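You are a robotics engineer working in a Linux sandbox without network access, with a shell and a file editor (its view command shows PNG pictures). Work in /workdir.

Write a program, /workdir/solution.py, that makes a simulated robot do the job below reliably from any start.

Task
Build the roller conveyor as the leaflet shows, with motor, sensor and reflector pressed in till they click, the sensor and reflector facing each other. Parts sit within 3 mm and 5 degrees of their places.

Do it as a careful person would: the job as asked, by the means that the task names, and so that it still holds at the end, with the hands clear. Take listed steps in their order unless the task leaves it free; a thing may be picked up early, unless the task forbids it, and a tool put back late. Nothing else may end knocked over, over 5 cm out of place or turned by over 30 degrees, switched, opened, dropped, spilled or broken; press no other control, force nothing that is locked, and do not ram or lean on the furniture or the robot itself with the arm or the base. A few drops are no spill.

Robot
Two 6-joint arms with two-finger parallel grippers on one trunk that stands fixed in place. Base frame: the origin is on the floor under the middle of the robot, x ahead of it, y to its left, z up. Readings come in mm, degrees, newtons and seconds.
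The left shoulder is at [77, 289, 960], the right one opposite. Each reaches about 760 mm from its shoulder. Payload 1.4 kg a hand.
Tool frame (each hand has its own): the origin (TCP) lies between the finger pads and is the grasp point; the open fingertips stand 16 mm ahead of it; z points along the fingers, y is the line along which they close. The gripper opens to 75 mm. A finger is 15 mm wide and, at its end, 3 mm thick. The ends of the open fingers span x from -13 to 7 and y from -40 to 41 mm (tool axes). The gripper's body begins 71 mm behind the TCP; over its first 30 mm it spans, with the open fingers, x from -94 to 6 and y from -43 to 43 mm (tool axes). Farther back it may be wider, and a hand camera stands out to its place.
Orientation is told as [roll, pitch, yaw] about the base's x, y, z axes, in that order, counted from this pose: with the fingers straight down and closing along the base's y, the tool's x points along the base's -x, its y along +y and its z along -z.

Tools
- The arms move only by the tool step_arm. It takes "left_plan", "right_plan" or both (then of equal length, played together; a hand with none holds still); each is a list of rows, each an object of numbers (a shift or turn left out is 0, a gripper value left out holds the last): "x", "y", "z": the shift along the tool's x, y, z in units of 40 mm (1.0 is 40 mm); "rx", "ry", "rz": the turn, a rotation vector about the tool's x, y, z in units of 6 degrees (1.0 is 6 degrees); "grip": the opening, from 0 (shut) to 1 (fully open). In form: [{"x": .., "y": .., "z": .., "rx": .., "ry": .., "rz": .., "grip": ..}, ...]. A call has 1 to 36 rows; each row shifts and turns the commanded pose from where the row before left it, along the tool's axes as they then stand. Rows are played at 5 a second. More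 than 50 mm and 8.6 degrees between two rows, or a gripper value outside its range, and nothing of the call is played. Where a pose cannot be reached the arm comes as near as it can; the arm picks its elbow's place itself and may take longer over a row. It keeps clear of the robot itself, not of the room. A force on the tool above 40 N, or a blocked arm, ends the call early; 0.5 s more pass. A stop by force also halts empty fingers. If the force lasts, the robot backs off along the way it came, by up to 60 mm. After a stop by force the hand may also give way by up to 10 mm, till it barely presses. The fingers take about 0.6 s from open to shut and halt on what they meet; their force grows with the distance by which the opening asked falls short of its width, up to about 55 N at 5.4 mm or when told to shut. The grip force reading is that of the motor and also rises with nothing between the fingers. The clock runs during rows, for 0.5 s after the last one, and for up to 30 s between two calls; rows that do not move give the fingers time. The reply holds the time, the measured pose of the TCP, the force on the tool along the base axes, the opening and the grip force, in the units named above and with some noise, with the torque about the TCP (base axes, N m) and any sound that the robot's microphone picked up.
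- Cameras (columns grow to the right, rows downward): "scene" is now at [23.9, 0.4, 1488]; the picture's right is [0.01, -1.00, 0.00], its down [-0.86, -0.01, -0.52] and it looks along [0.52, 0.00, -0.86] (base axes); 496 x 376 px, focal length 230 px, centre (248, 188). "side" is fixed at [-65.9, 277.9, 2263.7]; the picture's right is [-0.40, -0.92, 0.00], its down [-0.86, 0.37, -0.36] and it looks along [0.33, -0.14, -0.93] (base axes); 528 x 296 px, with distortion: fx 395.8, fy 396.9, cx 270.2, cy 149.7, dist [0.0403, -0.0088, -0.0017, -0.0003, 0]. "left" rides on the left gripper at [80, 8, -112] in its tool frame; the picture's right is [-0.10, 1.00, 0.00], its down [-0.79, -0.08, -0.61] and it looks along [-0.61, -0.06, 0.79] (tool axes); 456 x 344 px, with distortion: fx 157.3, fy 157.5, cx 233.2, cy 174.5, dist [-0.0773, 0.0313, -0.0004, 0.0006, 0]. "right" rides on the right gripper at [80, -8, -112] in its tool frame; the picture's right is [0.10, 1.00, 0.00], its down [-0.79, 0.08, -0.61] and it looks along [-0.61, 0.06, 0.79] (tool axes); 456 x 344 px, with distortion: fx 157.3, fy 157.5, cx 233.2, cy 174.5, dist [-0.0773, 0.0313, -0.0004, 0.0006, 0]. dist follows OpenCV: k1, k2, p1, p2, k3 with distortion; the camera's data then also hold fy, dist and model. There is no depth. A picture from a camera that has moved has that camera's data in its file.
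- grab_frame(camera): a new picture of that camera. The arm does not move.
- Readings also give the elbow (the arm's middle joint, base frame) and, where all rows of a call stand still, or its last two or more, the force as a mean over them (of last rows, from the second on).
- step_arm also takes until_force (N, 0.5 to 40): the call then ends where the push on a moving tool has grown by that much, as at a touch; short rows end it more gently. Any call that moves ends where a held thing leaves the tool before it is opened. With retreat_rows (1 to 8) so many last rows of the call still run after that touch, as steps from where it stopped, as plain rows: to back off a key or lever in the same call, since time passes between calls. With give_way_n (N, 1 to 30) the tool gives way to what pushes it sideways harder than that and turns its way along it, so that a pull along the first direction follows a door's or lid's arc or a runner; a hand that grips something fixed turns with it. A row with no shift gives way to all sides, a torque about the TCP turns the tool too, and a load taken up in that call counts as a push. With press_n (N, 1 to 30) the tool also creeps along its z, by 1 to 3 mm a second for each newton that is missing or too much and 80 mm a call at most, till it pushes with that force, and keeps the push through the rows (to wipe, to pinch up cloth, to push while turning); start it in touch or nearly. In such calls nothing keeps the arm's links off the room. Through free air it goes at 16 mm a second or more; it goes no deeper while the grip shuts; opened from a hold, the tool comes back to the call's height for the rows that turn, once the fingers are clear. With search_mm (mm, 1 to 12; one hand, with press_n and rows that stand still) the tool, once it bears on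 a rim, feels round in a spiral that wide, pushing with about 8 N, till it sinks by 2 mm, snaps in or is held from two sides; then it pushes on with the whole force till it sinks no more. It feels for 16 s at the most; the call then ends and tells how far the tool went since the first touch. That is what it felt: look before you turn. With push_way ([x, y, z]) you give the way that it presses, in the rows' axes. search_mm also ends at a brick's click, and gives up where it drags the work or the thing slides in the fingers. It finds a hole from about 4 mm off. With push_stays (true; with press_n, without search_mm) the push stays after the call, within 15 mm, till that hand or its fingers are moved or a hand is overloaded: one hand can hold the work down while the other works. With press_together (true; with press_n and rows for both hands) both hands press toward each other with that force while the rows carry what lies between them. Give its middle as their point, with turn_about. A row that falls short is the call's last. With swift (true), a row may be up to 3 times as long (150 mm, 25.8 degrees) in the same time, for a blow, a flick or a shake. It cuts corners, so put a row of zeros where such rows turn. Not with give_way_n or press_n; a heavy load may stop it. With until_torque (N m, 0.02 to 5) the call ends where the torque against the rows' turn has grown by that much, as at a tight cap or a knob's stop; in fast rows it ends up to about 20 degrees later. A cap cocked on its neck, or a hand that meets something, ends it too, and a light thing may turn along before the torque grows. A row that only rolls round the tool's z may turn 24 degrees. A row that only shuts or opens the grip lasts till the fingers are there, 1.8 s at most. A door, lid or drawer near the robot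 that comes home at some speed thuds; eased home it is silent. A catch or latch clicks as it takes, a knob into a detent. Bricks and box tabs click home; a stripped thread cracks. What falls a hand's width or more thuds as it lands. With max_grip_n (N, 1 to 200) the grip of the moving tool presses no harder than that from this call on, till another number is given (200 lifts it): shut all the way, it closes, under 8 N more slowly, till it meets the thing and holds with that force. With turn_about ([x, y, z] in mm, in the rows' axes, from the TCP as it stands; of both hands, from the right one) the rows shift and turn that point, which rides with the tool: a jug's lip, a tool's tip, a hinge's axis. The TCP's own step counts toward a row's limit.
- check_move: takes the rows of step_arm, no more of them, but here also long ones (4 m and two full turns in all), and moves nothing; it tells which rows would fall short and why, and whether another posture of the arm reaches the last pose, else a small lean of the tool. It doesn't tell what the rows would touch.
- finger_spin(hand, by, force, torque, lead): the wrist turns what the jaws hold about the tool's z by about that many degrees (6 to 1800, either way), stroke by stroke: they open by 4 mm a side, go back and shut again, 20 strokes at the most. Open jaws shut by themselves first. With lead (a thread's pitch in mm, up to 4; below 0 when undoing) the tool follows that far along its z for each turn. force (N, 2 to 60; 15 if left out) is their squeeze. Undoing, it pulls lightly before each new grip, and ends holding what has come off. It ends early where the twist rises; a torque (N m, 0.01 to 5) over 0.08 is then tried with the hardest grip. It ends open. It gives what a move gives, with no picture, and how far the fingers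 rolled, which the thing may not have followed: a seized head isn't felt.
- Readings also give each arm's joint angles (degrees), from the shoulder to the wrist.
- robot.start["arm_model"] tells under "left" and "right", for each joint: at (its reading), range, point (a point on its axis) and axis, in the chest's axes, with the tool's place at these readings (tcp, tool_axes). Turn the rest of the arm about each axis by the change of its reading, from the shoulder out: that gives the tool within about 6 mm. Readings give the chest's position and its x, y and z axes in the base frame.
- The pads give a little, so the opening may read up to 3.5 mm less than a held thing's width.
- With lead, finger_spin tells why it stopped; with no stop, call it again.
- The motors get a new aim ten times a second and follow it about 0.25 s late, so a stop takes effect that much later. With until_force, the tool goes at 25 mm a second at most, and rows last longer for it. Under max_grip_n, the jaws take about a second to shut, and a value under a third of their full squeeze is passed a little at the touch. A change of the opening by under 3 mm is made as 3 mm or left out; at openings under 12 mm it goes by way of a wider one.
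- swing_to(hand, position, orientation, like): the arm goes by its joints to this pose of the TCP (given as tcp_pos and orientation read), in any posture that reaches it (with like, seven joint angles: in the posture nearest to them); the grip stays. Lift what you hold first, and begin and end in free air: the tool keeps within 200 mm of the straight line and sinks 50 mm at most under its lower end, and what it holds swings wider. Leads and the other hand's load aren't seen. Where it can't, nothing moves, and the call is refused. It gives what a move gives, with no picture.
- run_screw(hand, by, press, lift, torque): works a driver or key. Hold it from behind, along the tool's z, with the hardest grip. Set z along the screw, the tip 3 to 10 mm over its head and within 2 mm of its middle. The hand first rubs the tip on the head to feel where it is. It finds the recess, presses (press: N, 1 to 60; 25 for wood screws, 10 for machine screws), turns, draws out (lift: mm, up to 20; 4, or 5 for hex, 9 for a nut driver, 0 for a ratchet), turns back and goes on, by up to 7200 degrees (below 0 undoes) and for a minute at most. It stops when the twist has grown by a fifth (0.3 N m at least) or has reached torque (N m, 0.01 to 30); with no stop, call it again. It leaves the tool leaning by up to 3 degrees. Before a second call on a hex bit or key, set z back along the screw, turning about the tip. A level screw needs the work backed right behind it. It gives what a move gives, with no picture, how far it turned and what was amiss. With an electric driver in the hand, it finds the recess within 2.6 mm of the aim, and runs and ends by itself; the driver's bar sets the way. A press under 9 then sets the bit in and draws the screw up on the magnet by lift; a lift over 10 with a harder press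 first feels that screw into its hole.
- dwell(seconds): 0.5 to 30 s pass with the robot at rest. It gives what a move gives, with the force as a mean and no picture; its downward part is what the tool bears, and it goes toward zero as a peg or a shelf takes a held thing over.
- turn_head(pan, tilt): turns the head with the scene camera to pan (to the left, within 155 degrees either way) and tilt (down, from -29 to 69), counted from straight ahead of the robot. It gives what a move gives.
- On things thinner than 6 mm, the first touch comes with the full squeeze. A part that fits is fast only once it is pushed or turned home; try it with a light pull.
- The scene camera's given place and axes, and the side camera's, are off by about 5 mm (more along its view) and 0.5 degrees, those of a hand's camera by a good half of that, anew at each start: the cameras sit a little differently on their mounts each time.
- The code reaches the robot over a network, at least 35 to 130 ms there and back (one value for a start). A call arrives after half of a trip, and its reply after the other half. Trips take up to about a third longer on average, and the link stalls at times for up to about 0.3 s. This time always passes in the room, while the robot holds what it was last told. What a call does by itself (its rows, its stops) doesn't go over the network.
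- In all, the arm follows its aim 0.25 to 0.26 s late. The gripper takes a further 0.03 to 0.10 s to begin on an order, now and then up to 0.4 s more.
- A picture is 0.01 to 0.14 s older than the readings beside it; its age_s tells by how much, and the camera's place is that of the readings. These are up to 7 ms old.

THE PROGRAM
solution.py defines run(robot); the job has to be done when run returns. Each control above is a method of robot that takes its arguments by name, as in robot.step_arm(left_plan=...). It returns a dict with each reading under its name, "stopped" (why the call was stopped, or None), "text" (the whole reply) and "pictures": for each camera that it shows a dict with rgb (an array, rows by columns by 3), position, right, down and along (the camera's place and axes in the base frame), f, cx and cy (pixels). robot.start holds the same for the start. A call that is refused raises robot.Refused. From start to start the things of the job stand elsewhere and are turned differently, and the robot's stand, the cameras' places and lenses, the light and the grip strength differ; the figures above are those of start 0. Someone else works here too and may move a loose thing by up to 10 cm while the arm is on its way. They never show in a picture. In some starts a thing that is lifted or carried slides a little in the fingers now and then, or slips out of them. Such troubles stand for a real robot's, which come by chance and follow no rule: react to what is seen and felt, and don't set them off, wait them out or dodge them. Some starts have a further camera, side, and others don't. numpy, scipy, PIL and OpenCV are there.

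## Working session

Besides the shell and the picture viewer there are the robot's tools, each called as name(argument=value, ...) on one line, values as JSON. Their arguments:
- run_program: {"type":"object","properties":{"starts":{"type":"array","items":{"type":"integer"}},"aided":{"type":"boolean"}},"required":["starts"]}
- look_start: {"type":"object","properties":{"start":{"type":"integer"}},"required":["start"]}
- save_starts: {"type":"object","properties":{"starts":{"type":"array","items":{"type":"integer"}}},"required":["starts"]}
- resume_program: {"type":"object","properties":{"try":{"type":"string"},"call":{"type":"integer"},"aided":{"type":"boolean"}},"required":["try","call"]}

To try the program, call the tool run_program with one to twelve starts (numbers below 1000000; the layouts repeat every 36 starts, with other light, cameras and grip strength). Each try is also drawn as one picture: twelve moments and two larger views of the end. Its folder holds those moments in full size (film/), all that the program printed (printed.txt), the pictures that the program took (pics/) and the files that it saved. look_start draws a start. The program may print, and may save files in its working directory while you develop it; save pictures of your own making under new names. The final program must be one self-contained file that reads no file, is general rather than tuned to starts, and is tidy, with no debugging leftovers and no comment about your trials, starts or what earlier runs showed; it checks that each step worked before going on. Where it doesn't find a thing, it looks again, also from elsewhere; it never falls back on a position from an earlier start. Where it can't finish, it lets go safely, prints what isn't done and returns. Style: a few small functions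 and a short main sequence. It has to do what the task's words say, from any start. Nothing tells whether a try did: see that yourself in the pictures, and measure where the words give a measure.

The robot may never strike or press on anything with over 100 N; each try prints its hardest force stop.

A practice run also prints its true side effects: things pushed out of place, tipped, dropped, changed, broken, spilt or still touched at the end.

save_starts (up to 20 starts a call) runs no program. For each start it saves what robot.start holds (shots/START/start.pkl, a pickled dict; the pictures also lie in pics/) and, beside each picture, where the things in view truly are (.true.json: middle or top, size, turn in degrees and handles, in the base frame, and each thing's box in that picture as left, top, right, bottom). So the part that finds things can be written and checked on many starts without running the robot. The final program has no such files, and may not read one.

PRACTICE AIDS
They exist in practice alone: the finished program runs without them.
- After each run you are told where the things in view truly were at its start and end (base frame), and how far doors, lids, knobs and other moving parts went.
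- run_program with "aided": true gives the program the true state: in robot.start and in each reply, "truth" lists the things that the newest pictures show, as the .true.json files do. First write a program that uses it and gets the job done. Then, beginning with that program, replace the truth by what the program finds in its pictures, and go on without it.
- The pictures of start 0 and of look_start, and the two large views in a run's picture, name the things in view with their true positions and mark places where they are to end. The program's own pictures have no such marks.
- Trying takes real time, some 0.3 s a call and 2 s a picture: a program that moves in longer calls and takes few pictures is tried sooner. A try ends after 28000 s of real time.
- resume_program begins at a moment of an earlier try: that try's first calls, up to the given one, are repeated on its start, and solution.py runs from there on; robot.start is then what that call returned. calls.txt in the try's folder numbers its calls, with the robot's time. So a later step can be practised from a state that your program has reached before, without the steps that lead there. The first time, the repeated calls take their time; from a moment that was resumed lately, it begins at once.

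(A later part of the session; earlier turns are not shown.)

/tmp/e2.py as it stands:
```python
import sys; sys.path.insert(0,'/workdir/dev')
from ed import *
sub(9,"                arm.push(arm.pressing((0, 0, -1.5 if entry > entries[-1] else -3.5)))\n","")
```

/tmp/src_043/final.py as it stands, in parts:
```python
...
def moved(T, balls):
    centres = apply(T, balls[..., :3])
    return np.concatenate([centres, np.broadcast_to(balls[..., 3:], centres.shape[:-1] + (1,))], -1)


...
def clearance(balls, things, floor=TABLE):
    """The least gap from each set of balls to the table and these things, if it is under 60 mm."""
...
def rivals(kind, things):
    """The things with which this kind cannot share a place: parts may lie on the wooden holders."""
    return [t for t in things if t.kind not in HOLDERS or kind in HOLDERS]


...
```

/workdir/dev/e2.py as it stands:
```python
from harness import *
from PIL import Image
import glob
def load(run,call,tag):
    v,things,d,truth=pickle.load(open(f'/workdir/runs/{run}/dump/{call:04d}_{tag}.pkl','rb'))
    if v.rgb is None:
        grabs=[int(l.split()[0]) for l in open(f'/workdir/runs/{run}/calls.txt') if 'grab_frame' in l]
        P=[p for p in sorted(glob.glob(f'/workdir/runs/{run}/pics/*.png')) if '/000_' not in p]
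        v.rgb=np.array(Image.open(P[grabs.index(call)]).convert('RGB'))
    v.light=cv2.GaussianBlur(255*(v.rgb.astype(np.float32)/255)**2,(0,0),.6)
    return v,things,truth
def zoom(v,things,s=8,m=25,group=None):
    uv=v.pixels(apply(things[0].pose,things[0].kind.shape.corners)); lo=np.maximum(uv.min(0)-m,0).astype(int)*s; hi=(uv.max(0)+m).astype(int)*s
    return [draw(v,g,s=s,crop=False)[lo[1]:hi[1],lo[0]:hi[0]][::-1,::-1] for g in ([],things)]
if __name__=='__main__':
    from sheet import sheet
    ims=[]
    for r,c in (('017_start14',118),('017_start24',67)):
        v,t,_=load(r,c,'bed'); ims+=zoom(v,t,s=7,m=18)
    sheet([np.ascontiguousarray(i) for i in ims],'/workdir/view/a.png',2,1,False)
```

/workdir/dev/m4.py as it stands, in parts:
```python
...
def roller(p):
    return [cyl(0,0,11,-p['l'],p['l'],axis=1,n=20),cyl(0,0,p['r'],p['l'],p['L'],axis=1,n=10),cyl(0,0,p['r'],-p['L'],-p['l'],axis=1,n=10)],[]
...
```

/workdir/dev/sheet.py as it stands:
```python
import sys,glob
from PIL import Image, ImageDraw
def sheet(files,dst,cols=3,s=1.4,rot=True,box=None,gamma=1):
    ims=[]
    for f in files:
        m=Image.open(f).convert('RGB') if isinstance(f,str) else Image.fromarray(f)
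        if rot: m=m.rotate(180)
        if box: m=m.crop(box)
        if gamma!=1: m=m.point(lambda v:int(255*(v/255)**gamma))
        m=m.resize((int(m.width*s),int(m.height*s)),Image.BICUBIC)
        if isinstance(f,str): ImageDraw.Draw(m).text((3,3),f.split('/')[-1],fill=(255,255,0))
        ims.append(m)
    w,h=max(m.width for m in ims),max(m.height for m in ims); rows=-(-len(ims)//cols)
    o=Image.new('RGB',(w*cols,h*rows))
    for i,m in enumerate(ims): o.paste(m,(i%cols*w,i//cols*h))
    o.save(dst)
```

```bash
cd /workdir; cat src/p8_cell.py
```

```text
# ---------------------------------------------------------------- keeping track of the table

STOCK = {BED: 1, LEAFLET: 1, RAIL: 2, CRADLE: 1, STAND: 1, STOP: 1, SENSOR: 1, REFLECTOR: 1, FRAME: 2,
         DRIVE_ROLLER: 1, ROLLER: 4, MOTOR: 1}


AROUND = np.array([[-130], [130]])       # how far from its old place a thing is looked for first


class Cell:
    """The arms, and all that is known to lie on the table."""

    def __init__(self, robot):
        self.robot, self.rim, self.mishaps, self.shaken = robot, None, 0, False
        self.arms = [Arm(robot, side) for side in ('left', 'right')]
        self.arms[0].partner, self.arms[1].partner = self.arms[::-1]
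        self.things, self.lost = [Thing(MOUNT, MOUNT_POSE)], []
        self.refuted = []         # things that seemed to be there, but were not
        self.put_off = set()      # kinds that have been searched for in vain, and are not needed yet

    @property
    def bed(self):
        return next(t for t in self.things if t.kind is BED)

    @property
    def assembly(self):
        return [t for t in self.things if t.kind is BED or t.fitted]

    def besides(self, *things):
        return [t for t in self.things if t not in things]

    def loose(self, kind):
        return [t for t in self.things if t.kind is kind and not t.fitted]

    def lacking(self):
        return [kind for kind in STOCK if kind not in self.put_off and sum(t.kind is kind for t in self.things) < STOCK[kind]]

    def lose(self, thing):
        self.things = self.besides(thing)
        if self.mishaps or thing.score > 0.6:
            self.lost.append(thing)
        self.put_off.discard(thing.kind)

    def nearest(self, point):
        return self.arms[int(point[1] < 0)]

    def use(self, arm=None):
        """Park every arm but this one. One may block the other, so the order changes with each mishap."""
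        for other in self.arms[::(-1) ** self.mishaps]:
            if other is not arm and not other.parked:
                other.travel(other.rest_pose(), self.things)
        return arm

    def look(self, arm):
        view = arm.look()
        balance(view, arm.table)
        return view

    def look_at(self, arm, points, distance, swivel=0, part=None):
        """Look at some points with this arm or else the other, and measure what shows. Return the view, if there is one."""
        for arm in arm, arm.partner:
            pose, cost = viewpoint(arm, points, distance, self.things, self.besides(part), swivel + (0, 35, -35)[self.mishaps % 3])
            if np.isfinite(cost):
                self.use(arm).travel(pose, self.things, 75)
                view = self.look(arm)
                self.rim = table_rim(view, self.rim)
                self.refresh(view, part)
                return view

    def overview(self, pan=0):
        self.use()
        self.robot.turn_head(pan=pan, tilt=60)
        view = View(self.robot.grab_frame(camera='scene')['pictures']['scene'])
        balance(view, table_colour([view]))
        self.rim = table_rim(view) if self.rim is None else self.rim
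        return view

    def gather(self, views, demands, kinds=STOCK):
        """Add the lacking things that the views show, the clearest first. Return where others might lie."""
        hunches = {}
        for demand, kind in itertools.product(demands, kinds):
            while kind in self.lacking():
                others = self.things + [t for t in self.refuted if t.kind is kind]
                thing, score = hunches[kind] = find(views, kind, WORK_AREA, self.rim, others)
                note('find', kind.name, demand, score, thing.middle, truth=thing)  #dbg
                if score < demand:
                    break
                self.things.append(thing)
        return [thing.middle for thing, score in hunches.values() if 0.35 < score < demands[-1]]

    def blind_spots(self, views):
        """Points over the free table, the one that the views have shown least first."""
        points = grid(WORK_AREA + [(40, 80), (-60, -80)], 15, TABLE + 15).reshape(-1, 3)
        points = points[clearance(np.c_[points, np.zeros(len(points))][:, None], rivals(ROLLER, self.things), 0) > 10]
        seen = sum(unhidden(v, points, self.things) * (v.f[0] / norm(points - v.pose[:3, 3], axis=1)) ** 2 for v in views)
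        near = np.exp(-(norm(points[:, None, :2] - points[None, :, :2], axis=2) / 30) ** 2)
        return points[np.argsort(-near @ (1 / (seen + 0.03)))]

    def confirm(self, thing):
        """Look at a thing from up to three sides, and strike it out if it does not show. Return the views."""
        views = []
        for swivel, reach in (0, 270), (40, 170 + thing.kind.shape.radius / 2), (-40, 170 + thing.kind.shape.radius / 2):
            if thing in self.things and not thing.sure:
                views += filter(None, [self.look_at(self.nearest(thing.middle), thing.spots(), reach, swivel, thing)])
                note('spot', thing.middle, thing.kind.name, len(views))  #dbg
        if views and not thing.sure and thing in self.things:
            self.lose(thing)
        self.refuted += [thing] * (thing not in self.things)
        thing.belief = 1
        return views

    def seek(self, kind, spot):
        """Look from several sides for a part that has fallen near a spot."""
        arm, points = self.nearest(spot), np.c_[circle(*spot[:2], 70, 8), np.full(8, TABLE + 40)]
        views = list(filter(None, [self.look_at(arm, points, 260, swivel) for swivel in (-55, 0, 55)]))
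        for view in views:
            view.grounds = ['table', 'slate']
        others = self.things + [t for t in self.refuted if t.failed]
        thing, score = find_fallen(views, kind, spot[:2] + AROUND, self.rim, others) if views else (None, 0)
        note('seek', kind.name, score, truth=thing, seek=(views, kind, spot, self))  #dbg
        if score > 0.55:
            thing.belief, thing.score = 1, score
            self.things.append(thing)

    def complete(self, wanted):
        """Search the table, from ever new viewpoints, till every thing has been found and seen from near by."""
        views, tried, hunches = [], [], []
        for thing in self.loose(wanted):
            if len(thing.failed) > max(2, 10 * thing.score - 4):
                self.lose(thing)
                self.refuted.append(thing)
        if not self.loose(wanted):
            self.put_off.discard(wanted)
        while len(tried) < 24:
            while self.lost:
                thing = self.lost.pop()
                if thing.kind in self.lacking():
                    self.seek(thing.kind, thing.middle)
            if self.lacking() and not views:
                views = [self.overview()]
                hunches = self.gather(views, (0.8, 0.65))
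            unsure = max((t for t in self.things if not t.sure), key=lambda t: t.pose[1, 3], default=None)
            if unsure:
                spot, fresh = unsure.middle, self.confirm(unsure)
            elif not self.lacking():
                break
            else:
                spot = next(p for p in [*hunches, *self.blind_spots(views)] if all(norm(p - other) > 70 for other in tried))
                points = spot + np.c_[circle(0, 0, 25, 8), np.zeros(8)]
                fresh = list(filter(None, [self.look_at(self.nearest(spot), points, 270, (0, 40, -40)[len(tried) % 3])]))
                note('spot', spot, None, len(fresh))  #dbg
            tried.append(spot)
            if views and fresh:
                views += fresh
                self.gather(views[-1:], (0.7,))
                hunches = self.gather([views[0], views[-1]], (0.7, 0.55))
        self.make_do(wanted)

    def make_do(self, wanted):
        """For what a search has not found, go by what showed faintly, or look whether it has fallen onto the bed."""
        faint = [t for t in self.refuted if t.kind is wanted and t.score > 0.35 and not t.failed]
        if faint and not self.loose(wanted):
            self.things.append(max(faint, key=lambda t: t.score))
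            self.refuted.remove(self.things[-1])
        for kind in self.lacking():
            if self.mishaps and kind not in HOLDERS:
                self.seek(kind, self.bed.middle)
        self.put_off.update(self.lacking())
        if not self.loose(wanted):
            self.refuted = []
            raise Trouble(f'no {wanted.name} is to be found')

    def doubt_holders(self, part=None):
        """A wooden holder may have been moved along with the part on it."""
        for holder in self.besides(part):
            if holder.kind in HOLDERS and (part is None or lies_on(holder, part.middle)):
                holder.belief = 0

    def refresh(self, view, part):
        """Measure a part, and the things that a view shows well. Those that have gone are looked for nearby."""
        for thing in sorted(self.besides(*self.assembly), key=lambda t: t is not part):
            kind, others = thing.kind, self.besides(thing)
            shown = unhidden(view, apply(thing.pose, kind.shape.points[::4]), others).mean()
            far = norm(thing.middle - view.pose[:3, 3]) > 300 + kind.shape.radius
            if thing is not part and (kind in (MOUNT, LEAFLET) or far or shown < 0.7):
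                continue
            found, score = (scan if thing is part else examine)(view, kind, thing.pose, others)
            if score < 0.6:
                nearby = find([view], kind, thing.middle[:2] + AROUND, self.rim, others)
                found, score = nearby if nearby[1] > max(score + 0.15, 0.6) else (found, score)
            note('refresh', kind.name, shown, score, distance(kind, thing.pose, found.pose), truth=found)  #dbg
            if distance(kind, thing.pose, found.pose) > 20:
                thing.votes = 0.0
                self.doubt_holders(thing)
            thing.score = max(thing.score, score)
            thing.belief = 1 if score > (0.44 if kind in (FRAME, ROLLER) else 0.58) else thing.belief - 3.3 * max(0.4 - score, 0)
            thing.pose = found.pose if score > 0.4 else thing.pose
            if thing is part and score < 0.25:
                self.lose(thing)
            elif thing is part and score > 0.4:
                orient(view, part, others)

    def follow_bed(self):
        """If the bed has been moved, move all that is fitted along with it and return True."""
        view, assembly, before = self.overview(), self.assembly, self.bed.pose
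        found, score = find([view], BED, before[:2, 3] + AROUND, self.rim, self.besides(*assembly))
        note('follow', score, distance(BED, before, found.pose), truth=found)  #dbg
        if score < 0.55 or distance(BED, before, found.pose) < 7:
            return False
        for thing in assembly:
            thing.pose = found.pose @ inv(before) @ thing.pose
        return True


def get_to_know(cell):
    """Find the things from above, calibrate both arms on the bed, and search for what is still lacking."""
    for arm in cell.arms:
        arm.swing(arm.model.solve(arm.rest_pose()))
    for pan in (0, 15, -15):
        if set(cell.lacking()) & {BED, LEAFLET, SENSOR, REFLECTOR}:
            view = cell.overview(pan)
            cell.gather([view], (0.5,), (BED, LEAFLET))
            cell.gather([view], (0.8, 0.65))
    if set(cell.lacking()) & {BED, LEAFLET}:
        raise Trouble('the bed and the leaflet are not both in sight')
    for _ in range(3):
        learnt = [learn_arm(cell.use(arm), cell.bed, cell.things) for arm in cell.arms]
        cell.things[0].pose = cell.arms[0].chain.place @ inv(cell.arms[0].model.place) @ MOUNT_POSE
        if not cell.follow_bed() and all(learnt):
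            return
    raise Trouble("the hands' cameras do not find the bed")
```

```bash
cd /workdir; awk '$1>=594 && $1<=760' runs/043_start178/notes.txt | grep -vE "refresh (stand|sensor|reflector|end|cradle)|twins|spot|view|bed " | cut -c1-200 | head -70; ls runs/043_start178/dump | head -40; cat dev/pic.py
```

```text
594 1326s refresh steel roller 1.00 0.54 17.20 off [198.6 28.4 -45.0]
594 1326s room [inf] [steel roller]
594 1326s take steel roller inf left 0 None
594 1326s TROUBLE no way to grasp the steel roller
599 1354s follow 0.98 0.54 off [5.1 -3.3 2.3]
609 1390s refresh steel roller 1.00 0.65 3.52 off [201.5 30.0 -44.7]
609 1390s room [inf] [steel roller]
609 1390s take steel roller inf left 0 None
609 1390s TROUBLE no way to grasp the steel roller
616 1420s follow 0.98 0.66 off [5.2 -3.3 2.3]
627 1454s refresh steel roller 1.00 0.65 4.76 off [201.1 34.7 -44.7]
627 1454s room [inf] [steel roller]
627 1454s take steel roller inf left 0 None
627 1454s TROUBLE no way to grasp the steel roller
634 1485s follow 0.98 0.63 off [5.1 -3.3 2.3]
643 1501s fallen [0 -0.59 0.30 0.46 0.41 0.55 0.49 0.26 0.42 -0.74 0.47 -0.48 -0.84 0.19 0.51 -0.78 0.31]
643 1501s seek steel roller 0.55 ([427.0, -14.0, 796.0], 158.0, 15) [0.7 -0.0 0.7] off [85.9 65.6 -3.2]
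647 1513s find steel roller 0.80 0.61 [342.0 -242.7 759.0] off [-3.0 0.3 0.0]
647 1513s find steel roller 0.65 0.61 [342.0 -242.7 759.0] off [-3.0 0.3 0.0]
650 1519s find steel roller 0.70 0.76 [348.2 -247.8 759.9] off [3.2 -4.8 0.9]
653 1523s refresh steel roller 0.88 0.62 9.45 off [5.8 -0.7 -0.3]
659 1536s refresh steel roller 0.88 0.67 8.58 off [7.2 -4.5 0.6]
659 1536s room [6.56] [steel roller]
659 1536s take steel roller 6.56 right 46 42.00
662 1542s refresh steel roller 0.88 0.77 0.22 off [7.1 -4.4 0.5]
664 1544s close 30 0.65 78.24 [0.4 0.7 -0.1 0.0 -0.0 0.5]
664 1544s close 30 0.62 146.99 [0.2 0.4 0.2 0.0 0.0 0.4]
666 1547s nudge [2.0 0.8 0.3] [0.0 -0.1 -0.0] [0.00 -0.00 0.00 -0.49 0.00 -0.49]
667 1547s close 0 0.68 86.45 [-1.2 0.2 2.3 0.0 0.1 -0.1]
667 1547s close 0 0.63 233.59 [-0.3 0.1 0.9 0.0 0.2 0.1]
668 1549s gripped 20.80 22 [-0.4 0.1 1.2 0.0 0.5 0.4]
670 1551s load 0.49 0 [-0.1 0.2 -0.8 -0.1 0.5 -0.0] 20.80
671 1560s watch 26.94 410.91 89.10
675 1569s load 0.64 0 [1.9 -0.2 -2.4 0.0 0.4 0.1] 20.70
675 1569s both [-1.0 -23.4 44.5 0.7 0.6 0.3] true [81.3 0.2 92.7] err [0.7 1.0 2.5]
675 1569s easiest [0.0 0.0]
678 1574s nudge [1.3 -1.2 0.6] [0.1 -0.1 -0.0] [0.00 -0.32 0.00 0.00 -0.62 0.00]
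680 1575s nudge [0.8 -0.6 0.5] [0.1 -0.0 0.0] [0.00 -0.33 0.00 0.00 -0.33 0.00]
682 1576s nudge [0.7 -0.6 0.5] [0.1 0.0 0.0] [0.00 -0.31 0.00 0.00 -0.31 0.00]
683 1576s aimed [0.2 0.6 1.9 0.7 0.3 0.1] [0.1 0.3 1.0] 4
684 1578s dipped 30.30 [0.5 -11.4 19.5 -0.4 -5.7 -3.3]
685 1580s leant [-4.1 -10.7 19.2 -0.3 -6.4 -3.8]
686 1587s leant [-2.9 -7.0 12.7 0.2 0.1 0.0]
688 1588s nudge [1.2 1.0 0.9] [0.1 -0.1 0.1] [0.00 -0.62 -0.00 -0.36 -0.18 0.26]
690 1590s nudge [1.1 1.0 0.9] [0.1 -0.1 0.1] [0.00 -0.61 -0.00 -0.36 -0.16 0.26]
691 1590s aimed [0.6 0.7 1.2 0.0 -0.1 0.0] [0.1 0.4 1.0] 2
692 1592s dipped 15 [-3.9 -4.2 8.3 0.1 0.6 0.3]
697 1595s centre [2.0 -1.1] [0.2 -0.6] 0.55
699 1595s load 0.50 0 [-0.3 -0.0 1.4 0.0 -2.6 0.3] 20.70
699 1595s both [-1.5 -0.9 1.6 -0.4 -2.2 -0.7] true [80.1 0.7 46.7] err [0.3 0.9 0.2]
699 1595s seated 3.12 3.29 1.85 3.93
704 1601s check True 0.67 0 [1.9 0.5 -1.0 0.3 -0.1 -0.0] true [80.1 0.7 44.7] err [-0.2 1.2 -0.7]
710 1617s slots 1.83 [0.34 -1.12 1.48 0.40 1.35] true [1.49 -0.55 0.93 0.19 0.74] dist 153
710 1617s STEP 8 guide rail
713 1625s refresh guide rail 1.00 1.39 1.06 off [6.9 -3.3 1.9]
713 1625s room [0.44] [guide rail]
713 1625s take guide rail 0.44 left 5 34.00
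716 1634s refresh guide rail 1.00 1.30 1.82 off [6.3 -2.2 1.5]
718 1636s close 30 0.91 138.63 [-0.3 0.3 0.5 0.1 -0.1 0.0]
718 1636s close 30 0.90 257.52 [-0.2 0.2 0.4 0.0 0.0 0.0]
720 1638s close 0 0.90 132.81 [-0.2 -0.6 0.3 0.1 -0.2 -0.2]
720 1638s close 0 0.88 390.14 [-0.0 -0.1 -0.0 0.1 -0.0 -0.1]
721 1639s gripped 13.00 14 [1.2 1.5 0.8 0.1 -0.1 0.4]
723 1642s load 0.86 0 [0.2 -0.1 -0.0 0.0 -0.2 0.0] 13.00
724 1649s watch 3.88 322.96 86.14
728 1657s load 0.80 0 [0.8 0.0 -1.4 -0.0 0.6 0.1] 13.00
728 1657s both [-3.9 -0.9 51.1 0.3 0.4 -0.0] true [3.6 46.4 115.7] err [0.4 1.1 1.5]
731 1661s nudge [-0.1 -0.8 0.1] [-0.1 0.0 0.1] [0.00 0.00 0.00 0.00 -0.12 0.27]
732 1661s aimed [1.0 -1.0 3.1 -0.6 -0.3 0.2] [0.2 -0.2 1.0] 2
733 1663s dipped 11.50 [-0.0 0.4 6.2 0.5 0.4 -0.1]
0103_close.pkl
0105_close.pkl
0110_load.pkl
0115_bed.pkl
0116_both.pkl
0116_load.pkl
0118_bed.pkl
0120_bed.pkl
0122_bed.pkl
0128_bed.pkl
0136_check.pkl
0144_close.pkl
0146_close.pkl
0149_load.pkl
0153_bed.pkl
0154_both.pkl
0154_load.pkl
0156_bed.pkl
0158_bed.pkl
0160_bed.pkl
0162_bed.pkl
0164_bed.pkl
0166_bed.pkl
0168_bed.pkl
0170_bed.pkl
0172_bed.pkl
0175_bed.pkl
0177_bed.pkl
0178_both.pkl
0178_load.pkl
0183_check.pkl
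0193_close.pkl
0195_close.pkl
0198_load.pkl
0202_bed.pkl
0203_both.pkl
0203_load.pkl
0205_bed.pkl
0207_bed.pkl
0209_bed.pkl
import sys,glob,re,numpy as np
from PIL import Image
from sheet import sheet
def pic(run,call):
    d=f'/workdir/runs/{run}'; calls=[int(l.split()[0]) for l in open(d+'/calls.txt') if 'grab_frame' in l]
    fs=sorted((f for f in glob.glob(d+'/pics/*.png') if not f.split('/')[-1].startswith('000')),key=lambda f:int(f.split('/')[-1].split('_')[0]))
    return fs[calls.index(call)]
if __name__=='__main__':
    ims=[]
    for a in sys.argv[3:]:
        run,c=a.split(':'); f=pic(run.replace('s','_start'),int(c)); im=np.array(Image.open(f).convert('RGB')); ims.append(im if 'scene' in f else np.ascontiguousarray(im[::-1,::-1]))
    sheet(ims,'/workdir/view/a.png',int(sys.argv[1]),float(sys.argv[2]),False)
```

```bash
cd /workdir/dev; grep -n "grab_frame" ../runs/043_start178/calls.txt | awk '{print $1}' | cut -d: -f2 | tr '\n' ' ' | grep -oE "(50[0-9]|59[0-9]|64[0-9]) " | tr '\n' ' '; grep -E "find steel|seek steel" ../runs/043_start178/notes.txt | cut -c1-160 | head -20; python3 pic.py 3 1.0 043s178:508 043s178:594 043s178:647; ls ../runs/043_start178/pics | head -5
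```

```text
505  508  594  599  640  643  647  4 4s find steel roller 0.80 0.90 [376.3 -492.2 751.2] off [3.3 -8.2 0.2]
4 4s find steel roller 0.80 0.76 [251.5 -292.6 751.0] off [4.5 -6.6 -0.0]
4 4s find steel roller 0.65 0.76 [251.5 -292.6 751.0] off [4.5 -6.6 -0.0]
4 4s find steel roller 0.65 0.75 [498.5 -504.2 751.0] off [2.5 -5.2 0.0]
4 4s find steel roller 0.65 0.78 [616.8 -119.4 751.3] off [271.8 123.6 -7.7]
585 1300s seek steel roller 0.56 ([427.0, -14.0, 796.0], 158.0, 15) [-0.2 -0.0 1.0] off [193.5 32.1 -40.0]
643 1501s seek steel roller 0.55 ([427.0, -14.0, 796.0], 158.0, 15) [0.7 -0.0 0.7] off [85.9 65.6 -3.2]
647 1513s find steel roller 0.80 0.61 [342.0 -242.7 759.0] off [-3.0 0.3 0.0]
647 1513s find steel roller 0.65 0.61 [342.0 -242.7 759.0] off [-3.0 0.3 0.0]
650 1519s find steel roller 0.70 0.76 [348.2 -247.8 759.9] off [3.2 -4.8 0.9]
000_left.json
000_left.png
000_right.json
000_right.png
000_scene.json
```

View /workdir/view/a.png

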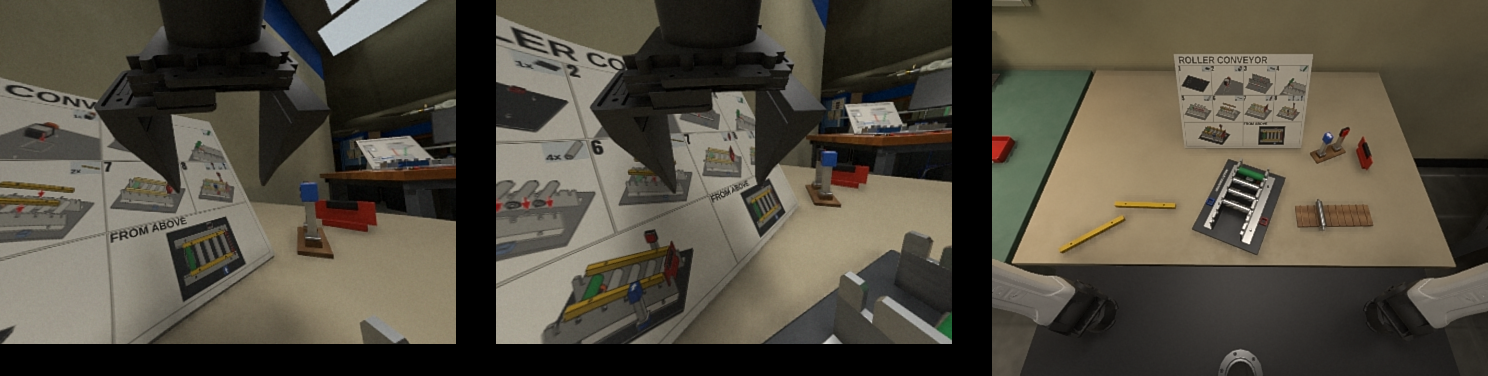

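View /workdir/runs/043_start178/pics/000_scene.png

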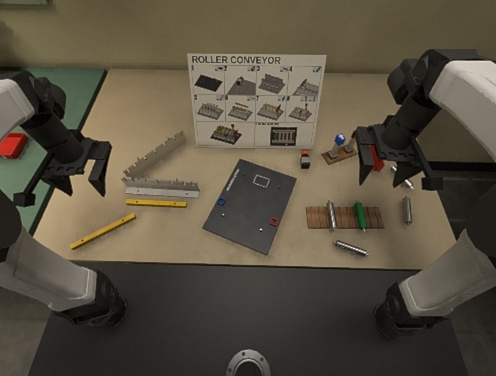

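```bash
cd /workdir; cat src/p7_find.py; grep -n "LEAFLET" src/p3_shapes.py; grep -E "find leaflet" runs/043_start178/notes.txt | cut -c1-160
```

```text
# ---------------------------------------------------------------- finding things on the table

COLOURS = {      # lightness and its spread, redness and greenness (all as against the table's), and how telling it is
    'table': (0, 0.1, 0, 0, 0), 'paper': (0.05, 0.2, -0.05, -0.01, 1), 'steel': (-0.4, 0.4, -0.04, -0.008, 0.5),
    'slate': (-0.7, 0.2, -0.09, -0.02, 3), 'black': (-1.4, 0.4, -0.05, -0.015, 0.8), 'wood': (-0.45, 0.3, 0.11, -0.01, 1),
    'yellow': (-0.35, 0.45, 0.28, 0.09, 1), 'red': (-0.9, 0.45, 0.35, -0.15, 1.5), 'orange': (-0.7, 0.45, 0.39, -0.07, 1.5),
    'green': (-0.7, 0.4, -0.14, 0.22, 3), 'blue': (-0.7, 0.45, -0.32, -0.09, 1.5), 'hole': (-1.4, 1, 0, 0, 0)}
HOLDERS = CRADLE, STAND
WORK_AREA = np.array([(150, -620), (800, 680)])


def grid(area, step, z):
    x, y = np.meshgrid(*[np.arange(low, high, step) for low, high in area.T], indexing='ij')
    return np.dstack([x, y, 0 * x + z])


def table_colour(views):
    points = grid(WORK_AREA + [(80, 150), (-200, -150)], 20, TABLE).reshape(-1, 3)
    return np.median(np.concatenate([sample(v.rgb, v.pixels(points[unhidden(v, points, [])])) for v in views]), 0)


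def likeness(rgb, colour):
    """How like a colour these pixels are, from 0 to 1; they are given in units of the table's colour."""
    light, spread, redness, greenness, _ = COLOURS[colour]
    r, g, b = np.moveaxis(rgb, -1, 0)
    total, hue = r + g + b + 0.15, complex(redness, greenness)
    off = ((r - b + 1j * (g - (r + b) / 2)) / total - hue) * np.exp(-1j * np.angle(hue))
    along, across = off.real / (0.014 + 0.3 * abs(hue)), off.imag / (0.012 + 0.07 * abs(hue))
    return np.exp(-0.5 * (((np.log(total / 3.15) - light) / spread) ** 2 + along ** 2 + across ** 2))


def balance(view, table):
    """Give a view its colours in units of the table's, with broad light and shade evened out."""
    rgb = np.float32(view.rgb / table)
    grey = rgb.mean(2) + 1e-3
    bare = likeness(rgb / grey[..., None], 'table') * view.mask * np.minimum(grey, 1) ** 4
    shade = cv2.blur(bare * grey + 0.01, (41, 41)) / cv2.blur(bare + 0.01, (41, 41))
    view.tones = rgb / shade[..., None]


def evidence(view, pixels, feature):
    """For a colour: 1 where it shows, -1 on bare ground, else 0. For 'edge': the doubled direction of slopes."""
    if feature == 'edge':
        dx, dy = np.gradient(np.log(sample(view.light, pixels) @ np.ones(3, np.float32) + 12))
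        return (dx + 1j * dy) ** 2 / (dx * dx + dy * dy + 0.01)
    rgb, grounds = sample(view.tones, pixels), view.grounds + ['wood'] * (feature == 'yellow')
    return np.log((likeness(rgb, feature) + 0.05) / (sum(likeness(rgb, ground) for ground in grounds) + 0.05)) / 3


def table_rim(view, known=None):
    """Points all round the table's top. The strip that the mount hides from the head is added from later views."""
    points = grid(WORK_AREA + [(-50, -150), (250, 150)], 6, TABLE)
    pixels = view.pixels(points)
    bare = np.uint8(likeness(sample(view.tones, pixels), 'table') > 0.03) & sample(view.mask, pixels, cv2.INTER_NEAREST)
    _, labels, stats, _ = cv2.connectedComponentsWithStats(cv2.erode(bare, np.ones((3, 3))))
    top = points[labels == 1 + np.r_[stats[1:, 4], 0].argmax()]
    if known is not None:
        top = np.r_[known[::20], top[(top[:, 0] < 230) & (known[:, 1].min() < top[:, 1]) & (top[:, 1] < known[:, 1].max())]]
    hull = cv2.convexHull(np.float32(top[:, :2]))[:, 0]
    rim = np.linspace(hull, np.roll(hull, -1, 0), 20, axis=1).reshape(-1, 2)
    return np.c_[rim, np.full(len(rim), TABLE)]


def rivals(kind, things):
    """The things with which this kind cannot share a place: parts may lie on the wooden holders."""
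    return [t for t in things if t.kind not in HOLDERS or kind in HOLDERS]


def unexplained(view, rim, things):
    """A mask of the pixels on the table that none of these things accounts for. The leaflet accounts for no red or blue."""
    mask = cv2.fillPoly(0 * view.mask, [np.int32(view.pixels(rim))], 1) & view.mask
    vivid = mask & (likeness(view.tones, 'blue') + likeness(view.tones, 'red') > 0.1)
    for thing in sorted(things, key=lambda t: t.kind is not LEAFLET):
        for solid in thing.kind.shape.solids:
            points = apply(thing.pose, solid.corners)
            if thing.kind in (LEAFLET, MOUNT, BED):
                points = np.linspace(points[:, None], points[None], 12).reshape(-1, 3)
            points = points[apply(inv(view.pose), points)[:, 2] > 10]
            if len(points):
                view.outline(points, mask, grow=1)
        mask |= vivid * (thing.kind is LEAFLET)
    return mask


def probes(shape, rest):
    """Rows of a point, the feature to look for there, and its weight."""
    def some(rows, count):
        return rows[np.random.default_rng(0).permutation(len(rows))[:count]]

    rows, shares = [], {c: COLOURS[c][4] for c in shape.colours if COLOURS[c][4]}
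    for colour, share in shares.items():
        points = some(shape.patches[shape.colours == colour, :3], 48 // len(shares))
        rows += [(point, colour, share / sum(shares.values()) / len(points)) for point in apply(rest, points)]
    edges = np.c_[apply(rest, shape.points), shape.tangents @ rest[:3, :3].T]
    edges = some(edges[np.abs(edges[:, 5]) < np.abs(edges[:, 5]).min() + 0.3], 50)
    return rows + [(e[:3], 'edge', -complex(e[3], -e[4]) ** 2 * 1.2 / len(edges)) for e in edges]


def layer(views, masks, points, feature):
    """A map of the views' mean evidence for a feature on a level grid of points."""
    total, count = 0, 1
    for view, mask in zip(views, masks):
        pixels = view.pixels(points)
        count += sample(view.mask, pixels, cv2.INTER_NEAREST)
        total += sample(mask, pixels, cv2.INTER_NEAREST) * evidence(view, pixels, feature)
    return np.complex64(total / count)


def proposals(views, masks, kind, rests, area):
    """Try a kind of thing in each of these poses, turned and shifted all over an area. Yield distinct poses, the likeliest first."""
    radius, span = kind.shape.radius, 40 if kind is LEAFLET else 90 if kind.half_turn else 180
    step = max(4, radius / 28)
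    margin = int(norm(kind.shape.corners, axis=1).max() / step) + 3
    spots, wide = grid(area, step, TABLE), grid(area + np.array([[-margin], [margin + 1]]) * step, step, TABLE)
    maps, found, chosen = functools.cache(lambda z, feature: layer(views, masks, wide + [0, 0, z + 3], feature)), [], []
    for rest in rests:
        points, features, weights = (np.array(column) for column in zip(*probes(kind.shape, rest)))
        layers = [maps(z, feature) for z, feature in zip(np.round(points[:, 2] / (1.5 * step)) * 1.5 * step, features)]
        for yaw in np.arange(-span, span, min(12, 80 * step / radius)):
            cells = np.round(apply(turn('z', yaw), points)[:, :2] / step).astype(int) + margin
            turned = np.complex64(weights * np.exp(-2j * np.radians(yaw) * (features == 'edge')))
            total = sum(values[i:i + spots.shape[0], j:j + spots.shape[1]] * weight
                        for (i, j), values, weight in zip(cells.tolist(), layers, turned)).real.copy()
            peaks = np.flatnonzero(total == cv2.dilate(total, np.ones((5, 5))))
            found += [(total.flat[i], spots.reshape(-1, 3)[i], yaw, rest) for i in peaks[np.argsort(-total.flat[peaks])[:4]]]
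    for _, spot, yaw, rest in sorted(found, key=lambda f: -f[0]):
        pose = flat(*spot, yaw) @ rest
        if all(distance(kind, pose, other) > 3 * step + 0.15 * radius for other in chosen):
            chosen.append(pose)
            yield pose


def distance(kind, A, B):
    """How far the corners of a thing move between two poses."""
    corners = kind.shape.corners
    return min(norm(apply(A @ turn('z', 180 * half), corners) - apply(B, corners), axis=1).max()
               for half in {0, kind.half_turn})


def lies_on(plate, point):
    return plate.kind.shape.holds(apply(inv(plate.pose), point[None]) * [1, 1, 0] + [0, 0, -1 if plate.kind is BED else 1])[0]


def rested(kind, pose, things):
    """The nearest pose in which a thing lies flat, on the table or on a wooden holder. On other things it may lie anyhow."""
    rest = min([*kind.rests, *kind.falls], key=lambda r: norm(r[2, :3] - pose[2, :3]))
    level = flat(0, 0, 0, yaw_of(pose @ inv(rest))) @ rest
    middle = apply(pose, kind.shape.middle[None])
    under = {t.kind for t in things if t.kind in (BED, *HOLDERS) and lies_on(t, middle[0])}
    level = shift(*(middle - apply(level, kind.shape.middle[None]))[0, :2], TABLE + 8 * bool(under)) @ level
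    propped = distance(kind, pose, level) > 10 and clearance(moved(pose, kind.balls), things, 0) < 6
    return pose if BED in under or propped else level


def shown_patches(view, thing, others):
    """The pixels of the patches on a thing's faces, and how large each one shows."""
    patches = thing.kind.shape.patches
    points, normals = apply(thing.pose, patches[:, :3]), patches[:, 3:6] @ thing.pose[:3, :3].T
    areas = np.maximum(((view.pose[:3, 3] - points) * normals).sum(1), 0) * patches[:, 6]
    return view.pixels(points), areas * unhidden(view, points, [thing, *others]) + 1e-9


def colour_support(view, thing, others):
    """The mean evidence for a thing's colours where a view shows its faces."""
    (pixels, areas), colours = shown_patches(view, thing, others), thing.kind.shape.colours
    if thing.kind in ROLLERS:
        body = areas * (np.abs(thing.kind.shape.patches[:, 0]) < 40)
        if body.sum() > 100 and (evidence(view, pixels, 'green') @ body > 0.19 * body.sum()) != (thing.kind is DRIVE_ROLLER):
            return -0.6
    support = {c: evidence(view, pixels[colours == c], c) @ areas[colours == c] / (areas[colours == c].sum() + 1)
               for c in np.unique(colours)}
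    mean = np.average([0.35, *support.values()], weights=[0.7] + [COLOURS[colour][4] for colour in support]) - 0.35
    return max(mean, -0.15) if thing.kind is FRAME else mean      # a frame may mirror the table


def marking_support(view, thing, others):
    """How the red light from a thing's faces correlates with its marking."""
    if not thing.kind.marking:
        return 0
    (pixels, areas), colours = shown_patches(view, thing, others), thing.kind.shape.colours
    spread = np.cov(colours == thing.kind.marking[0], np.log(sample(view.light, pixels)[:, 0] + 2),
                    aweights=areas * np.isin(colours, thing.kind.marking))
    return spread[0, 1] / np.sqrt((spread[0, 0] + 0.002) * (spread[1, 1] + 0.05))


def examine(view, kind, pose, others):
    """Fit a resting thing to a view from about this pose; return it with a score from about 0 to 2."""
    options = []
    for aside in (0, -7, 7) if kind is ROLLER else [0]:      # a steel roller's gleam is easily taken for its edge
        thing = Thing(kind, rested(kind, pose, others) @ shift(y=aside))
        found = fit([view], [thing], shift(*thing.middle), (6, 6, 1.5, 0.5, 0.5, 500 / kind.shape.radius), COARSE[2:8], others)
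        thing.pose = found.motion @ thing.pose
        crowded = clearance(moved(thing.pose, kind.balls), rivals(kind, others), 0) < -6
        edges = visible_edges(view, [thing], others)
        shown = np.sqrt(edges.lengths @ edges.sizes / (kind.shape.lengths @ np.where(kind.shape.smooth, 0.1, 0.45)))
        options.append((thing, (found.quality + colour_support(view, thing, others)) * shown - crowded - 0.08 * bool(aside)))
    return max(options, key=lambda option: option[1])


def scan(view, kind, pose, others):
    """Examine a pose, and others along the thing's length, of which its long edges tell nothing."""
    shifts = [x for x in (0, -8, 8, -16, 16, -24, 24, -40, 40) if abs(x) < kind.shape.radius / 3]
    found = [examine(view, kind, pose @ shift(x), others) for x in shifts]
    return found[np.argmax([score - 0.04 * bool(x) for (_, score), x in zip(found, shifts)])]


def judge(views, kind, pose, others):
    """Examine a pose in the three views that show it best."""
    points = apply(pose, kind.shape.points[::8])
    worth = np.array([unhidden(v, points, others).mean() * v.f[0] / norm(v.pose[:3, 3] - pose[:3, 3]) for v in views]) ** 2
    best = np.argsort(-worth)[:3]
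    things, scores = zip(*[examine(views[i], kind, pose, others) for i in best])
    return things[np.argmax(scores * worth[best] ** 0.2)], np.average(scores, weights=worth[best] + 1e-9)


def find(views, kind, area, rim, others):
    """The best match for a kind of thing at rest within an area, and its score."""
    masks = [unexplained(view, rim, rivals(kind, others)) for view in views]
    poses = [*itertools.islice(proposals(views, masks, kind, kind.rests, area), 4),
             *[t.pose @ flat(x, 0, 8, 90) for t in others if t.kind is STAND and kind in POSTS for x in (-32.5, 32.5)]]
    best = max((judge(views, kind, pose, others) for pose in poses), key=lambda f: f[1])
    return max([best] + [judge(views, kind, best[0].pose @ twin, others) for twin in kind.twins[1:]], key=lambda f: f[1])


def tumbles(kind, heights):
    """Poses in which a part may have come to lie after a fall, with its lowest point at one of these heights."""
    for rest in [*kind.rests, *kind.falls]:
        x, y, z = np.ptp(apply(rest, kind.shape.corners), axis=0) / 2
        slopes = [[np.degrees(np.arcsin(rise / half)) for rise in range(-36, 37, 12) if abs(rise) < 0.7 * half] for half in (x, max(y, z))]
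        for pitch, roll, height in itertools.product(*slopes, heights):
            pose = turn('y', pitch) @ turn('x', roll) @ rest
            yield shift(z=height - apply(pose, kind.shape.corners)[:, 2].min()) @ pose


def find_fallen(views, kind, area, rim, others):
    """The best match for a part that may lie anyhow within an area, on or against other things, and its score."""
    bed = next(t for t in others if t.kind is BED)
    heights = (0, 11, 23, 35, 47, 59, 70) if norm(bed.middle[:2] - area.mean(0)) < 260 else (0, 8)
    masks = [unexplained(view, rim, [t for t in rivals(kind, others) if not t.fitted and t is not bed]) for view in views]
    poses = proposals(views, masks, kind, tumbles(kind, heights), area)
    found = [(None, 0)]
    for pose in itertools.islice((p for p in itertools.islice(poses, 200) if abs(clearance(moved(p, kind.balls), others)) < 8), 16):
        thing = Thing(kind, pose)
        for blurs in (COARSE[:4], COARSE[3:7]):
            frame = thing.pose @ shift(*kind.shape.middle)
            thing.pose = fit(views, [thing], frame, (8, 8, 8, 0.1 if kind in ROLLERS else 8, 8, 8), blurs, others).motion @ thing.pose
        found.append((thing, judge(views, kind, thing.pose, others)[1] + np.mean([marking_support(v, thing, others) for v in views]) / 3))
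    note('fallen', [f[1] for f in found])  #dbg
    return max(found, key=lambda f: f[1])


def orient(view, part, others):
    """Tell which way round a part lies, by this view and the earlier ones. Return whether that has changed."""
    twins = [scan(view, part.kind, part.pose @ twin, others) for twin in part.kind.twins]
    votes = part.votes + np.array([score + marking_support(view, thing, others) for thing, score in twins])
    note('twins', [t[1] for t in twins], [marking_support(view, t[0], others) for t in twins], list(votes))  #dbg
    best = votes.argmax()
    part.pose, part.votes = twins[best][0].pose if best else part.pose, np.roll(votes, -best)
    return best > 0

205:LEAFLET = Kind('leaflet', leaflet_shape(), [(100 + z / 4, 0, z + 13, 100 - z / 4, 212, 14, 0) for z in range(0, 260, 27)])
257:LEAFLET.twins = [shift(x, y) for x in (0, -12, 10) for y in sorted(range(-80, 81, 20), key=abs)]
267:        self.belief = float(kind in (BED, LEAFLET, MOUNT))      # that it is there: a clear view from near by makes it 1
4 4s find leaflet 0.50 0.92 [708.2 -4.3 875.0]
```

```bash
cd /workdir; ls dev | tr '\n' ' '; ls shots | wc -l; grep -h "find steel" runs/04[23]_start*/notes.txt runs/036_start*/notes.txt | awk '{gsub(/[\[\]]/," "); if ($7>=$6 && ($12*$12+$13*$13>900)) print}' | cut -c1-120 | head -20; sed -n 195,286p src/p3_shapes.py
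```

```text
E __pycache__ a1.py aa1.py aid.py ax1.py ba.py bl.pkl bl.py bl2.py bl3.py build.py c1.py c2.py c3.py c4.py c5.py c6.py c7.py c8.py c9.py ce1.py ce2.py ce3.py ce4.py ce5.py ce6.py ck1.py ck2.py close.py col.pkl core.py d1.py d2.py d3.py d4.py d5.py d6.py d7.py d8.py data.py dg1.py dg2.py di1.py dr.py draw.py e1.py e2.py e3.py ed.py en1.py f1.py f2.py final.py final_037.py fr1.py fr9.py ft1.py gr1.py harness.py k1.py k2.py kerr.pkl kin.py lay.py lf1.py lf2.py lg.py lo1.py lo2.py m0.py m1.py m164.pkl m2.py m3.py m4.py m5.py m6.py mo1.py mo2.py mo3.py mo4.py mo5.py mo6.py ms1.py mv1.py n1.py n2.py o1.py o_frame.pkl o_ller.pkl o_otor.pkl o_rail.pkl o_stop.pkl ph1.py pic.py pl1.py pl2.py pl3.py pl4.py pl5.py plot.py pr1.py pr2.py pr3.py probe.py probe2.py re1.py re2.py rec.py rf1.py ro1.py rp.py rp1.py rp2.py rp3.py rp4.py rp5.py rp6.py rp7.py rp8.py rp9.py rs1.py rs2.py run_survey.py rv.py s1.py s2.py s3.py s4.py s5.py s6.py s7.py sc1.py sheet.py sight.pkl sight2.pkl sk0.py sk1.py sk2.py sl1.py sl2.py sl3.py sm.py st1.py stub.py t1.py t13.py t2.py t25.py t25b.py t25c.py t3.py t30.py t4.py t5.py t6.py t_drag.py tr.py tu1.py tu2.py tu3.py tu4.py tv.py up.py v1.py v2.py v3.py v4.py vis.py wl1.py z.py 44
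69 143s find steel roller 0.55 0.58  726.3 176.4 751.1  off  141.3 565.4 0.1 
4 4s find steel roller 0.65 0.78  616.8 -119.4 751.3  off  271.8 123.6 -7.7 
594 1195s find steel roller 0.55 0.56  370.2 -108.2 751.0  off  -44.8 37.8 -8.0 
STEEP_PITCHES = [-66, -58] + PITCHES + [44]
SHAFT_GRASPS = [(tool @ shift(z=-4), width, cost) for tool, width, cost in
                grasps(14, [(0, 55, 1)], STEEP_PITCHES[:4] + [-130, -110, -90, -76, 76, 90, 110, 130], (0, 90, 180, 270))]
POST_BULK = [(0, 0, 37, 7, 7, 37, 0), (0, 0, 12, 12, 12, 2, 0)]

BED = Kind('bed', bed_shape(), [(0, 0, -15, 140, 105, 15, 0), (40, 88, 6, 10.5, 10.5, 6, 0),
                                (40, -88, 6, 10.5, 10.5, 6, 0), (-80, 0, 2, 17.6, 23.7, 2.6, 0)]
           + [(x, y, 6, 0, 0, 6, 2.5) for x in (-80, 80) for y in (-61, 61)],
           [g for y in (-88, 88) for g in grasps(21, [(0, 12, 0)], PITCHES[:4], (0, 90, 180, 270), shift(40, y))],
           rests=[shift(z=11.3)])
LEAFLET = Kind('leaflet', leaflet_shape(), [(100 + z / 4, 0, z + 13, 100 - z / 4, 212, 14, 0) for z in range(0, 260, 27)])
MOUNT = Kind('mount', Shape([box('black', 160, 430, (0, 70))], step=60), [(0, 0, 35, 165, 430, 38, 0)])
CRADLE = Kind('cradle', Shape([box('wood', 115, 35, (0, 9))], step=7), [(0, 0, 6, 115, 35, 6.5, 0)], half_turn=True)
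STAND = Kind('stand', Shape([box('wood', 60, 25, (0, 8))]), [(0, 0, 4, 60, 25, 4, 0), (0, 0, 9, 44, 12, 9, 0)],
             half_turn=True)
FRAME = Kind('side frame', frame_shape(),
             [(0, 0, 29.5, 120, 3, 29.5, 0), (0, 14.5, 2.5, 120, 11.5, 2.5, 0)]
             + [(x, 0, 63, 0, 0, 4.5, 2.5) for x in (-60, 60)],
             grasps(6, [(x, 40, (x / 40) ** 2) for x in (0, -20, 20, -55, 55, -95, 95)], PITCHES)
             + sideways(5, 2.5, [(-30, 17, 0), (30, 17, 0)], [-90])
             + sideways(58.3, 29, [(x, z, z / 2) for x in (-20, 20) for z in (2, 6)], [90])
             + grasps(64.5, [(-20, 10, 4), (20, 10, 4)], PITCHES, facing=shift(0, 16.4, 31) @ turn('x', 110.2)),
             give(LEANS, SKEWS))
RAIL = Kind('guide rail', Shape([box('yellow', 95, 7, (0, 16))] + [rod('hole', x, 0, 3, -0.1, 16.1) for x in (-60, 60)],
                                hole(-60, 0, 16.1, 3) + hole(60, 0, 16.1, 3)),
            [(0, 0, 8, 95, 7, 8, 0)],
            grasps(14, [(x, z, (x / 30) ** 2 + 2 * (z > 11)) for x in (0, -30, 30, -70, 70) for z in (11, 14)], PITCHES)
            + sideways(16, 8, [(-45, 3, 0), (45, 3, 0)]),
            give(LEANS, SKEWS), half_turn=True)
ROLLERS = ROLLER, DRIVE_ROLLER = tuple(
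    Kind(name, roller_shape(colour), [(0, 0, 0, 34, 0, 0, 11), (0, 0, 0, 50, 0, 0, 2.5)],
         grasps(22, [(x, z, (x / 15) ** 2 + (z / 3) ** 2) for x in (0, -25, 25) for z in (0, 2.5, 4.5)], PITCHES),
         give(LEANS + [-38, 38], SKEWS + [-45, 45], 0.5), [shift(z=11)], [tipped(a, 0) for a in (-20, 20)], True)
    for name, colour in (('steel roller', 'steel'), ('drive roller', 'green')))
STOP = Kind('end stop', Shape([box('red', 56, 1.8, (14, 59.8)), box('red', 41.4, 7, (0, 14)),
                               box('black', 30, 5.5, (42, 60))], step=4),
            [(0, 0, 37, 56, 2, 23, 0), (0, 0, 7, 41.5, 7, 7, 0), (0, 0, 51, 30, 5.5, 9, 0)],
            grasps(11, [(x, 50, (x / 15) ** 2) for x in (0, -18, 18)], PITCHES) + grasps(3.6, [(-47, 50, 9), (47, 50, 9)], PITCHES)
            + sideways(60, 30, [(-21, 3, 0), (21, 3, 0)]), give(LEANS, SKEWS), half_turn=True)
MOTOR = Kind('motor', motor_shape(), [(0, 0, 15, 20, 14, 15, 0), (31, 0, 21, 3, 8, 8, 4)],
             grasps(28, [(0, 20, 0)], STEEP_PITCHES)
             + grasps(57, [(0, 0, 1)], ALL_ROUND, facing=flat(8.5, 0, 19, 90))
             + [g for s in (-90, 90) for g in grasps(30, [(0, 3, 0), (0, 8.5, 4), (-13, 8.5, 12), (13, 8.5, 12)], STEEP_PITCHES,
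                                                       facing=shift(z=15) @ turn('x', s))],
             give(LEANS[:5], SKEWS), [np.eye(4), shift(z=31.7) @ turn('y', -5.1) @ turn('x', 180)]
             + [shift(z=14) @ turn('x', s) for s in (-90, 90)],
             [tipped(a, 14) for a in (-25, -12, 12, 25)])
SENSOR = Kind('sensor', post_shape(box('blue', 13, 10, (74, 104)), box('paper', (-9.3, 0.5), 2.9, (104, 104.2)),
                                   Solid('paper', [(0.5, -7.7), (11.4, 0), (0.5, 7.7)], 104, 104.2)),
              POST_BULK + [(1, 0, 89, 14, 10, 15, 0)],
              grasps(20, [(0, 88, 0)], STEEP_PITCHES) + SHAFT_GRASPS
              + grasps(27, [(0.5, 92, 1)], STEEP_PITCHES, (90, 270)), give([0, -6, 6]),
              [np.eye(4)] + lying('x', -91.3, 91.3) + lying('y', -89.3, 88.5))
REFLECTOR = Kind('reflector', post_shape(box('black', 5, 14, (74, 104)), box('red', (5, 7), 13, (75, 103))),
                 POST_BULK + [(1, 0, 89, 6, 14, 15, 0)],
                 grasps(28, [(0, 88, 0.5)], STEEP_PITCHES) + SHAFT_GRASPS
                 + grasps(12, [(1, 88, 0)], STEEP_PITCHES, (90, 270)), give([0, -6, 6]),
                 [np.eye(4)] + lying('x', -88.3, 88.3) + lying('y', -94.4, 93.2))
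FRAME.falls = [shift(z=3) @ turn('x', 90), shift(z=26.1) @ turn('x', -110.2)]
STOP.falls = [shift(z=7) @ turn('x', angle) for angle in (-91.7, 91.7)]
RAIL.falls = [shift(z=7) @ turn('x', angle) for angle in (-90, 90)]
POSTS = SENSOR, REFLECTOR
LEAFLET.twins = [shift(x, y) for x in (0, -12, 10) for y in sorted(range(-80, 81, 20), key=abs)]
MOTOR.twins = [shift(z=15) @ turn('x', a) @ shift(z=-15) for a in (0, 90, 180, 270)]
MOTOR.marking, SENSOR.marking, REFLECTOR.marking = ('steel', 'black'), ('paper', 'blue'), ('red', 'black')
RAIL.marking = 'yellow', 'hole'


class Thing:
    def __init__(self, kind, pose):
        self.kind, self.pose = kind, pose
        self.fitted = False
        self.belief = float(kind in (BED, LEAFLET, MOUNT))      # that it is there: a clear view from near by makes it 1
        self.score = 0.0         # its best match in a view from near by
        self.votes = 0.0         # for each of its twins, from close views
        self.failed = []         # grasps that did not work on it
        self.tries = 0           # how often it has been lowered onto its seat

    @property
    def sure(self):
        return self.belief > 0

    @property
    def middle(self):
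        return apply(self.pose, self.kind.shape.middle[None])[0]

    def spots(self, count=12):
        """Some points spread over the thing."""
        points = self.kind.shape.points
        return apply(self.pose, points[np.linspace(0, len(points) - 1, count).astype(int)])
```

```bash
cd /workdir/dev; ./E <<'EOF'
sub(7,"""        crowded = clearance(moved(thing.pose, kind.balls), rivals(kind, others), 0) < -6
""","""        balls, leaflets = moved(thing.pose, kind.balls), [t for t in others if t.kind is LEAFLET and kind is ROLLER]
        crowded = (clearance(balls, rivals(kind, others), 0) < -6) + 0.3 * (clearance(balls, leaflets, 0) < 10)
""")
sub(7,"""    \"\"\"Fit a resting thing to a view from about this pose; return it with a score from about 0 to 2.\"\"\"
    options = []
    for aside in (0, -7, 7) if kind is ROLLER else [0]:      # a steel roller's gleam is easily taken for its edge
""","""    \"\"\"Fit a resting thing to a view from about this pose; return it with a score from about 0 to 2.

    A steel roller's gleam is easily taken for its edge, and the leaflet's margin for a steel roller.
    \"\"\"
    options = []
    for aside in (0, -7, 7) if kind is ROLLER else [0]:
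""")
EOF
cat rv.py; cat lf2.py | head -30
```

```text
from e2 import *
import json,core,sys
core.note=lambda *a,**k:None
from pic import pic
def cell_of(run,step=0): return pickle.load(open(f'/workdir/runs/{run}/step{step}.pkl','rb'))[0]
def picture(run,call):
    f=pic(run,call); d=json.load(open(f[:-4]+'.json')); d['rgb']=np.array(Image.open(f).convert('RGB')); return f.split('_')[-1][:-4],d
class Mock:
    def __init__(s,name,p): s.p={'pictures':{name:p}}
    def grab_frame(s,camera): return s.p
def view_of(cell,run,call,width=75):
    name,p=picture(run,call)
    if name=='scene':
        v=View(p); balance(v,table_colour([v])); return v
    arm=next(a for a in cell.arms if a.side==name); arm.robot=Mock(name,p); arm.width=width
    q=arm.model.solve(camera_pose(p)@inv(arm.mount)); arm.reading=q; arm.q=q; arm.accept=lambda q:None
    arm.partner.q=arm.partner.model.solve(arm.partner.rest_pose())
    return cell.look(arm)
from rv import *
import glob,time
for d in sorted(glob.glob('../runs/042_start*')+glob.glob('../runs/036_start*')+glob.glob('../runs/035_start*')):
    run=d.split('/')[-1]; cell=cell_of(run); v=view_of(cell,run,4); rim=table_rim(v); others=[cell.things[0],cell.bed]
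    t,s=find([v],LEAFLET,WORK_AREA,rim,others)
    opts=[(t,s)]
    t2,s2=max(opts,key=lambda o:o[1]); print(run[-3:],round(s,2),end='; ',flush=True)
```

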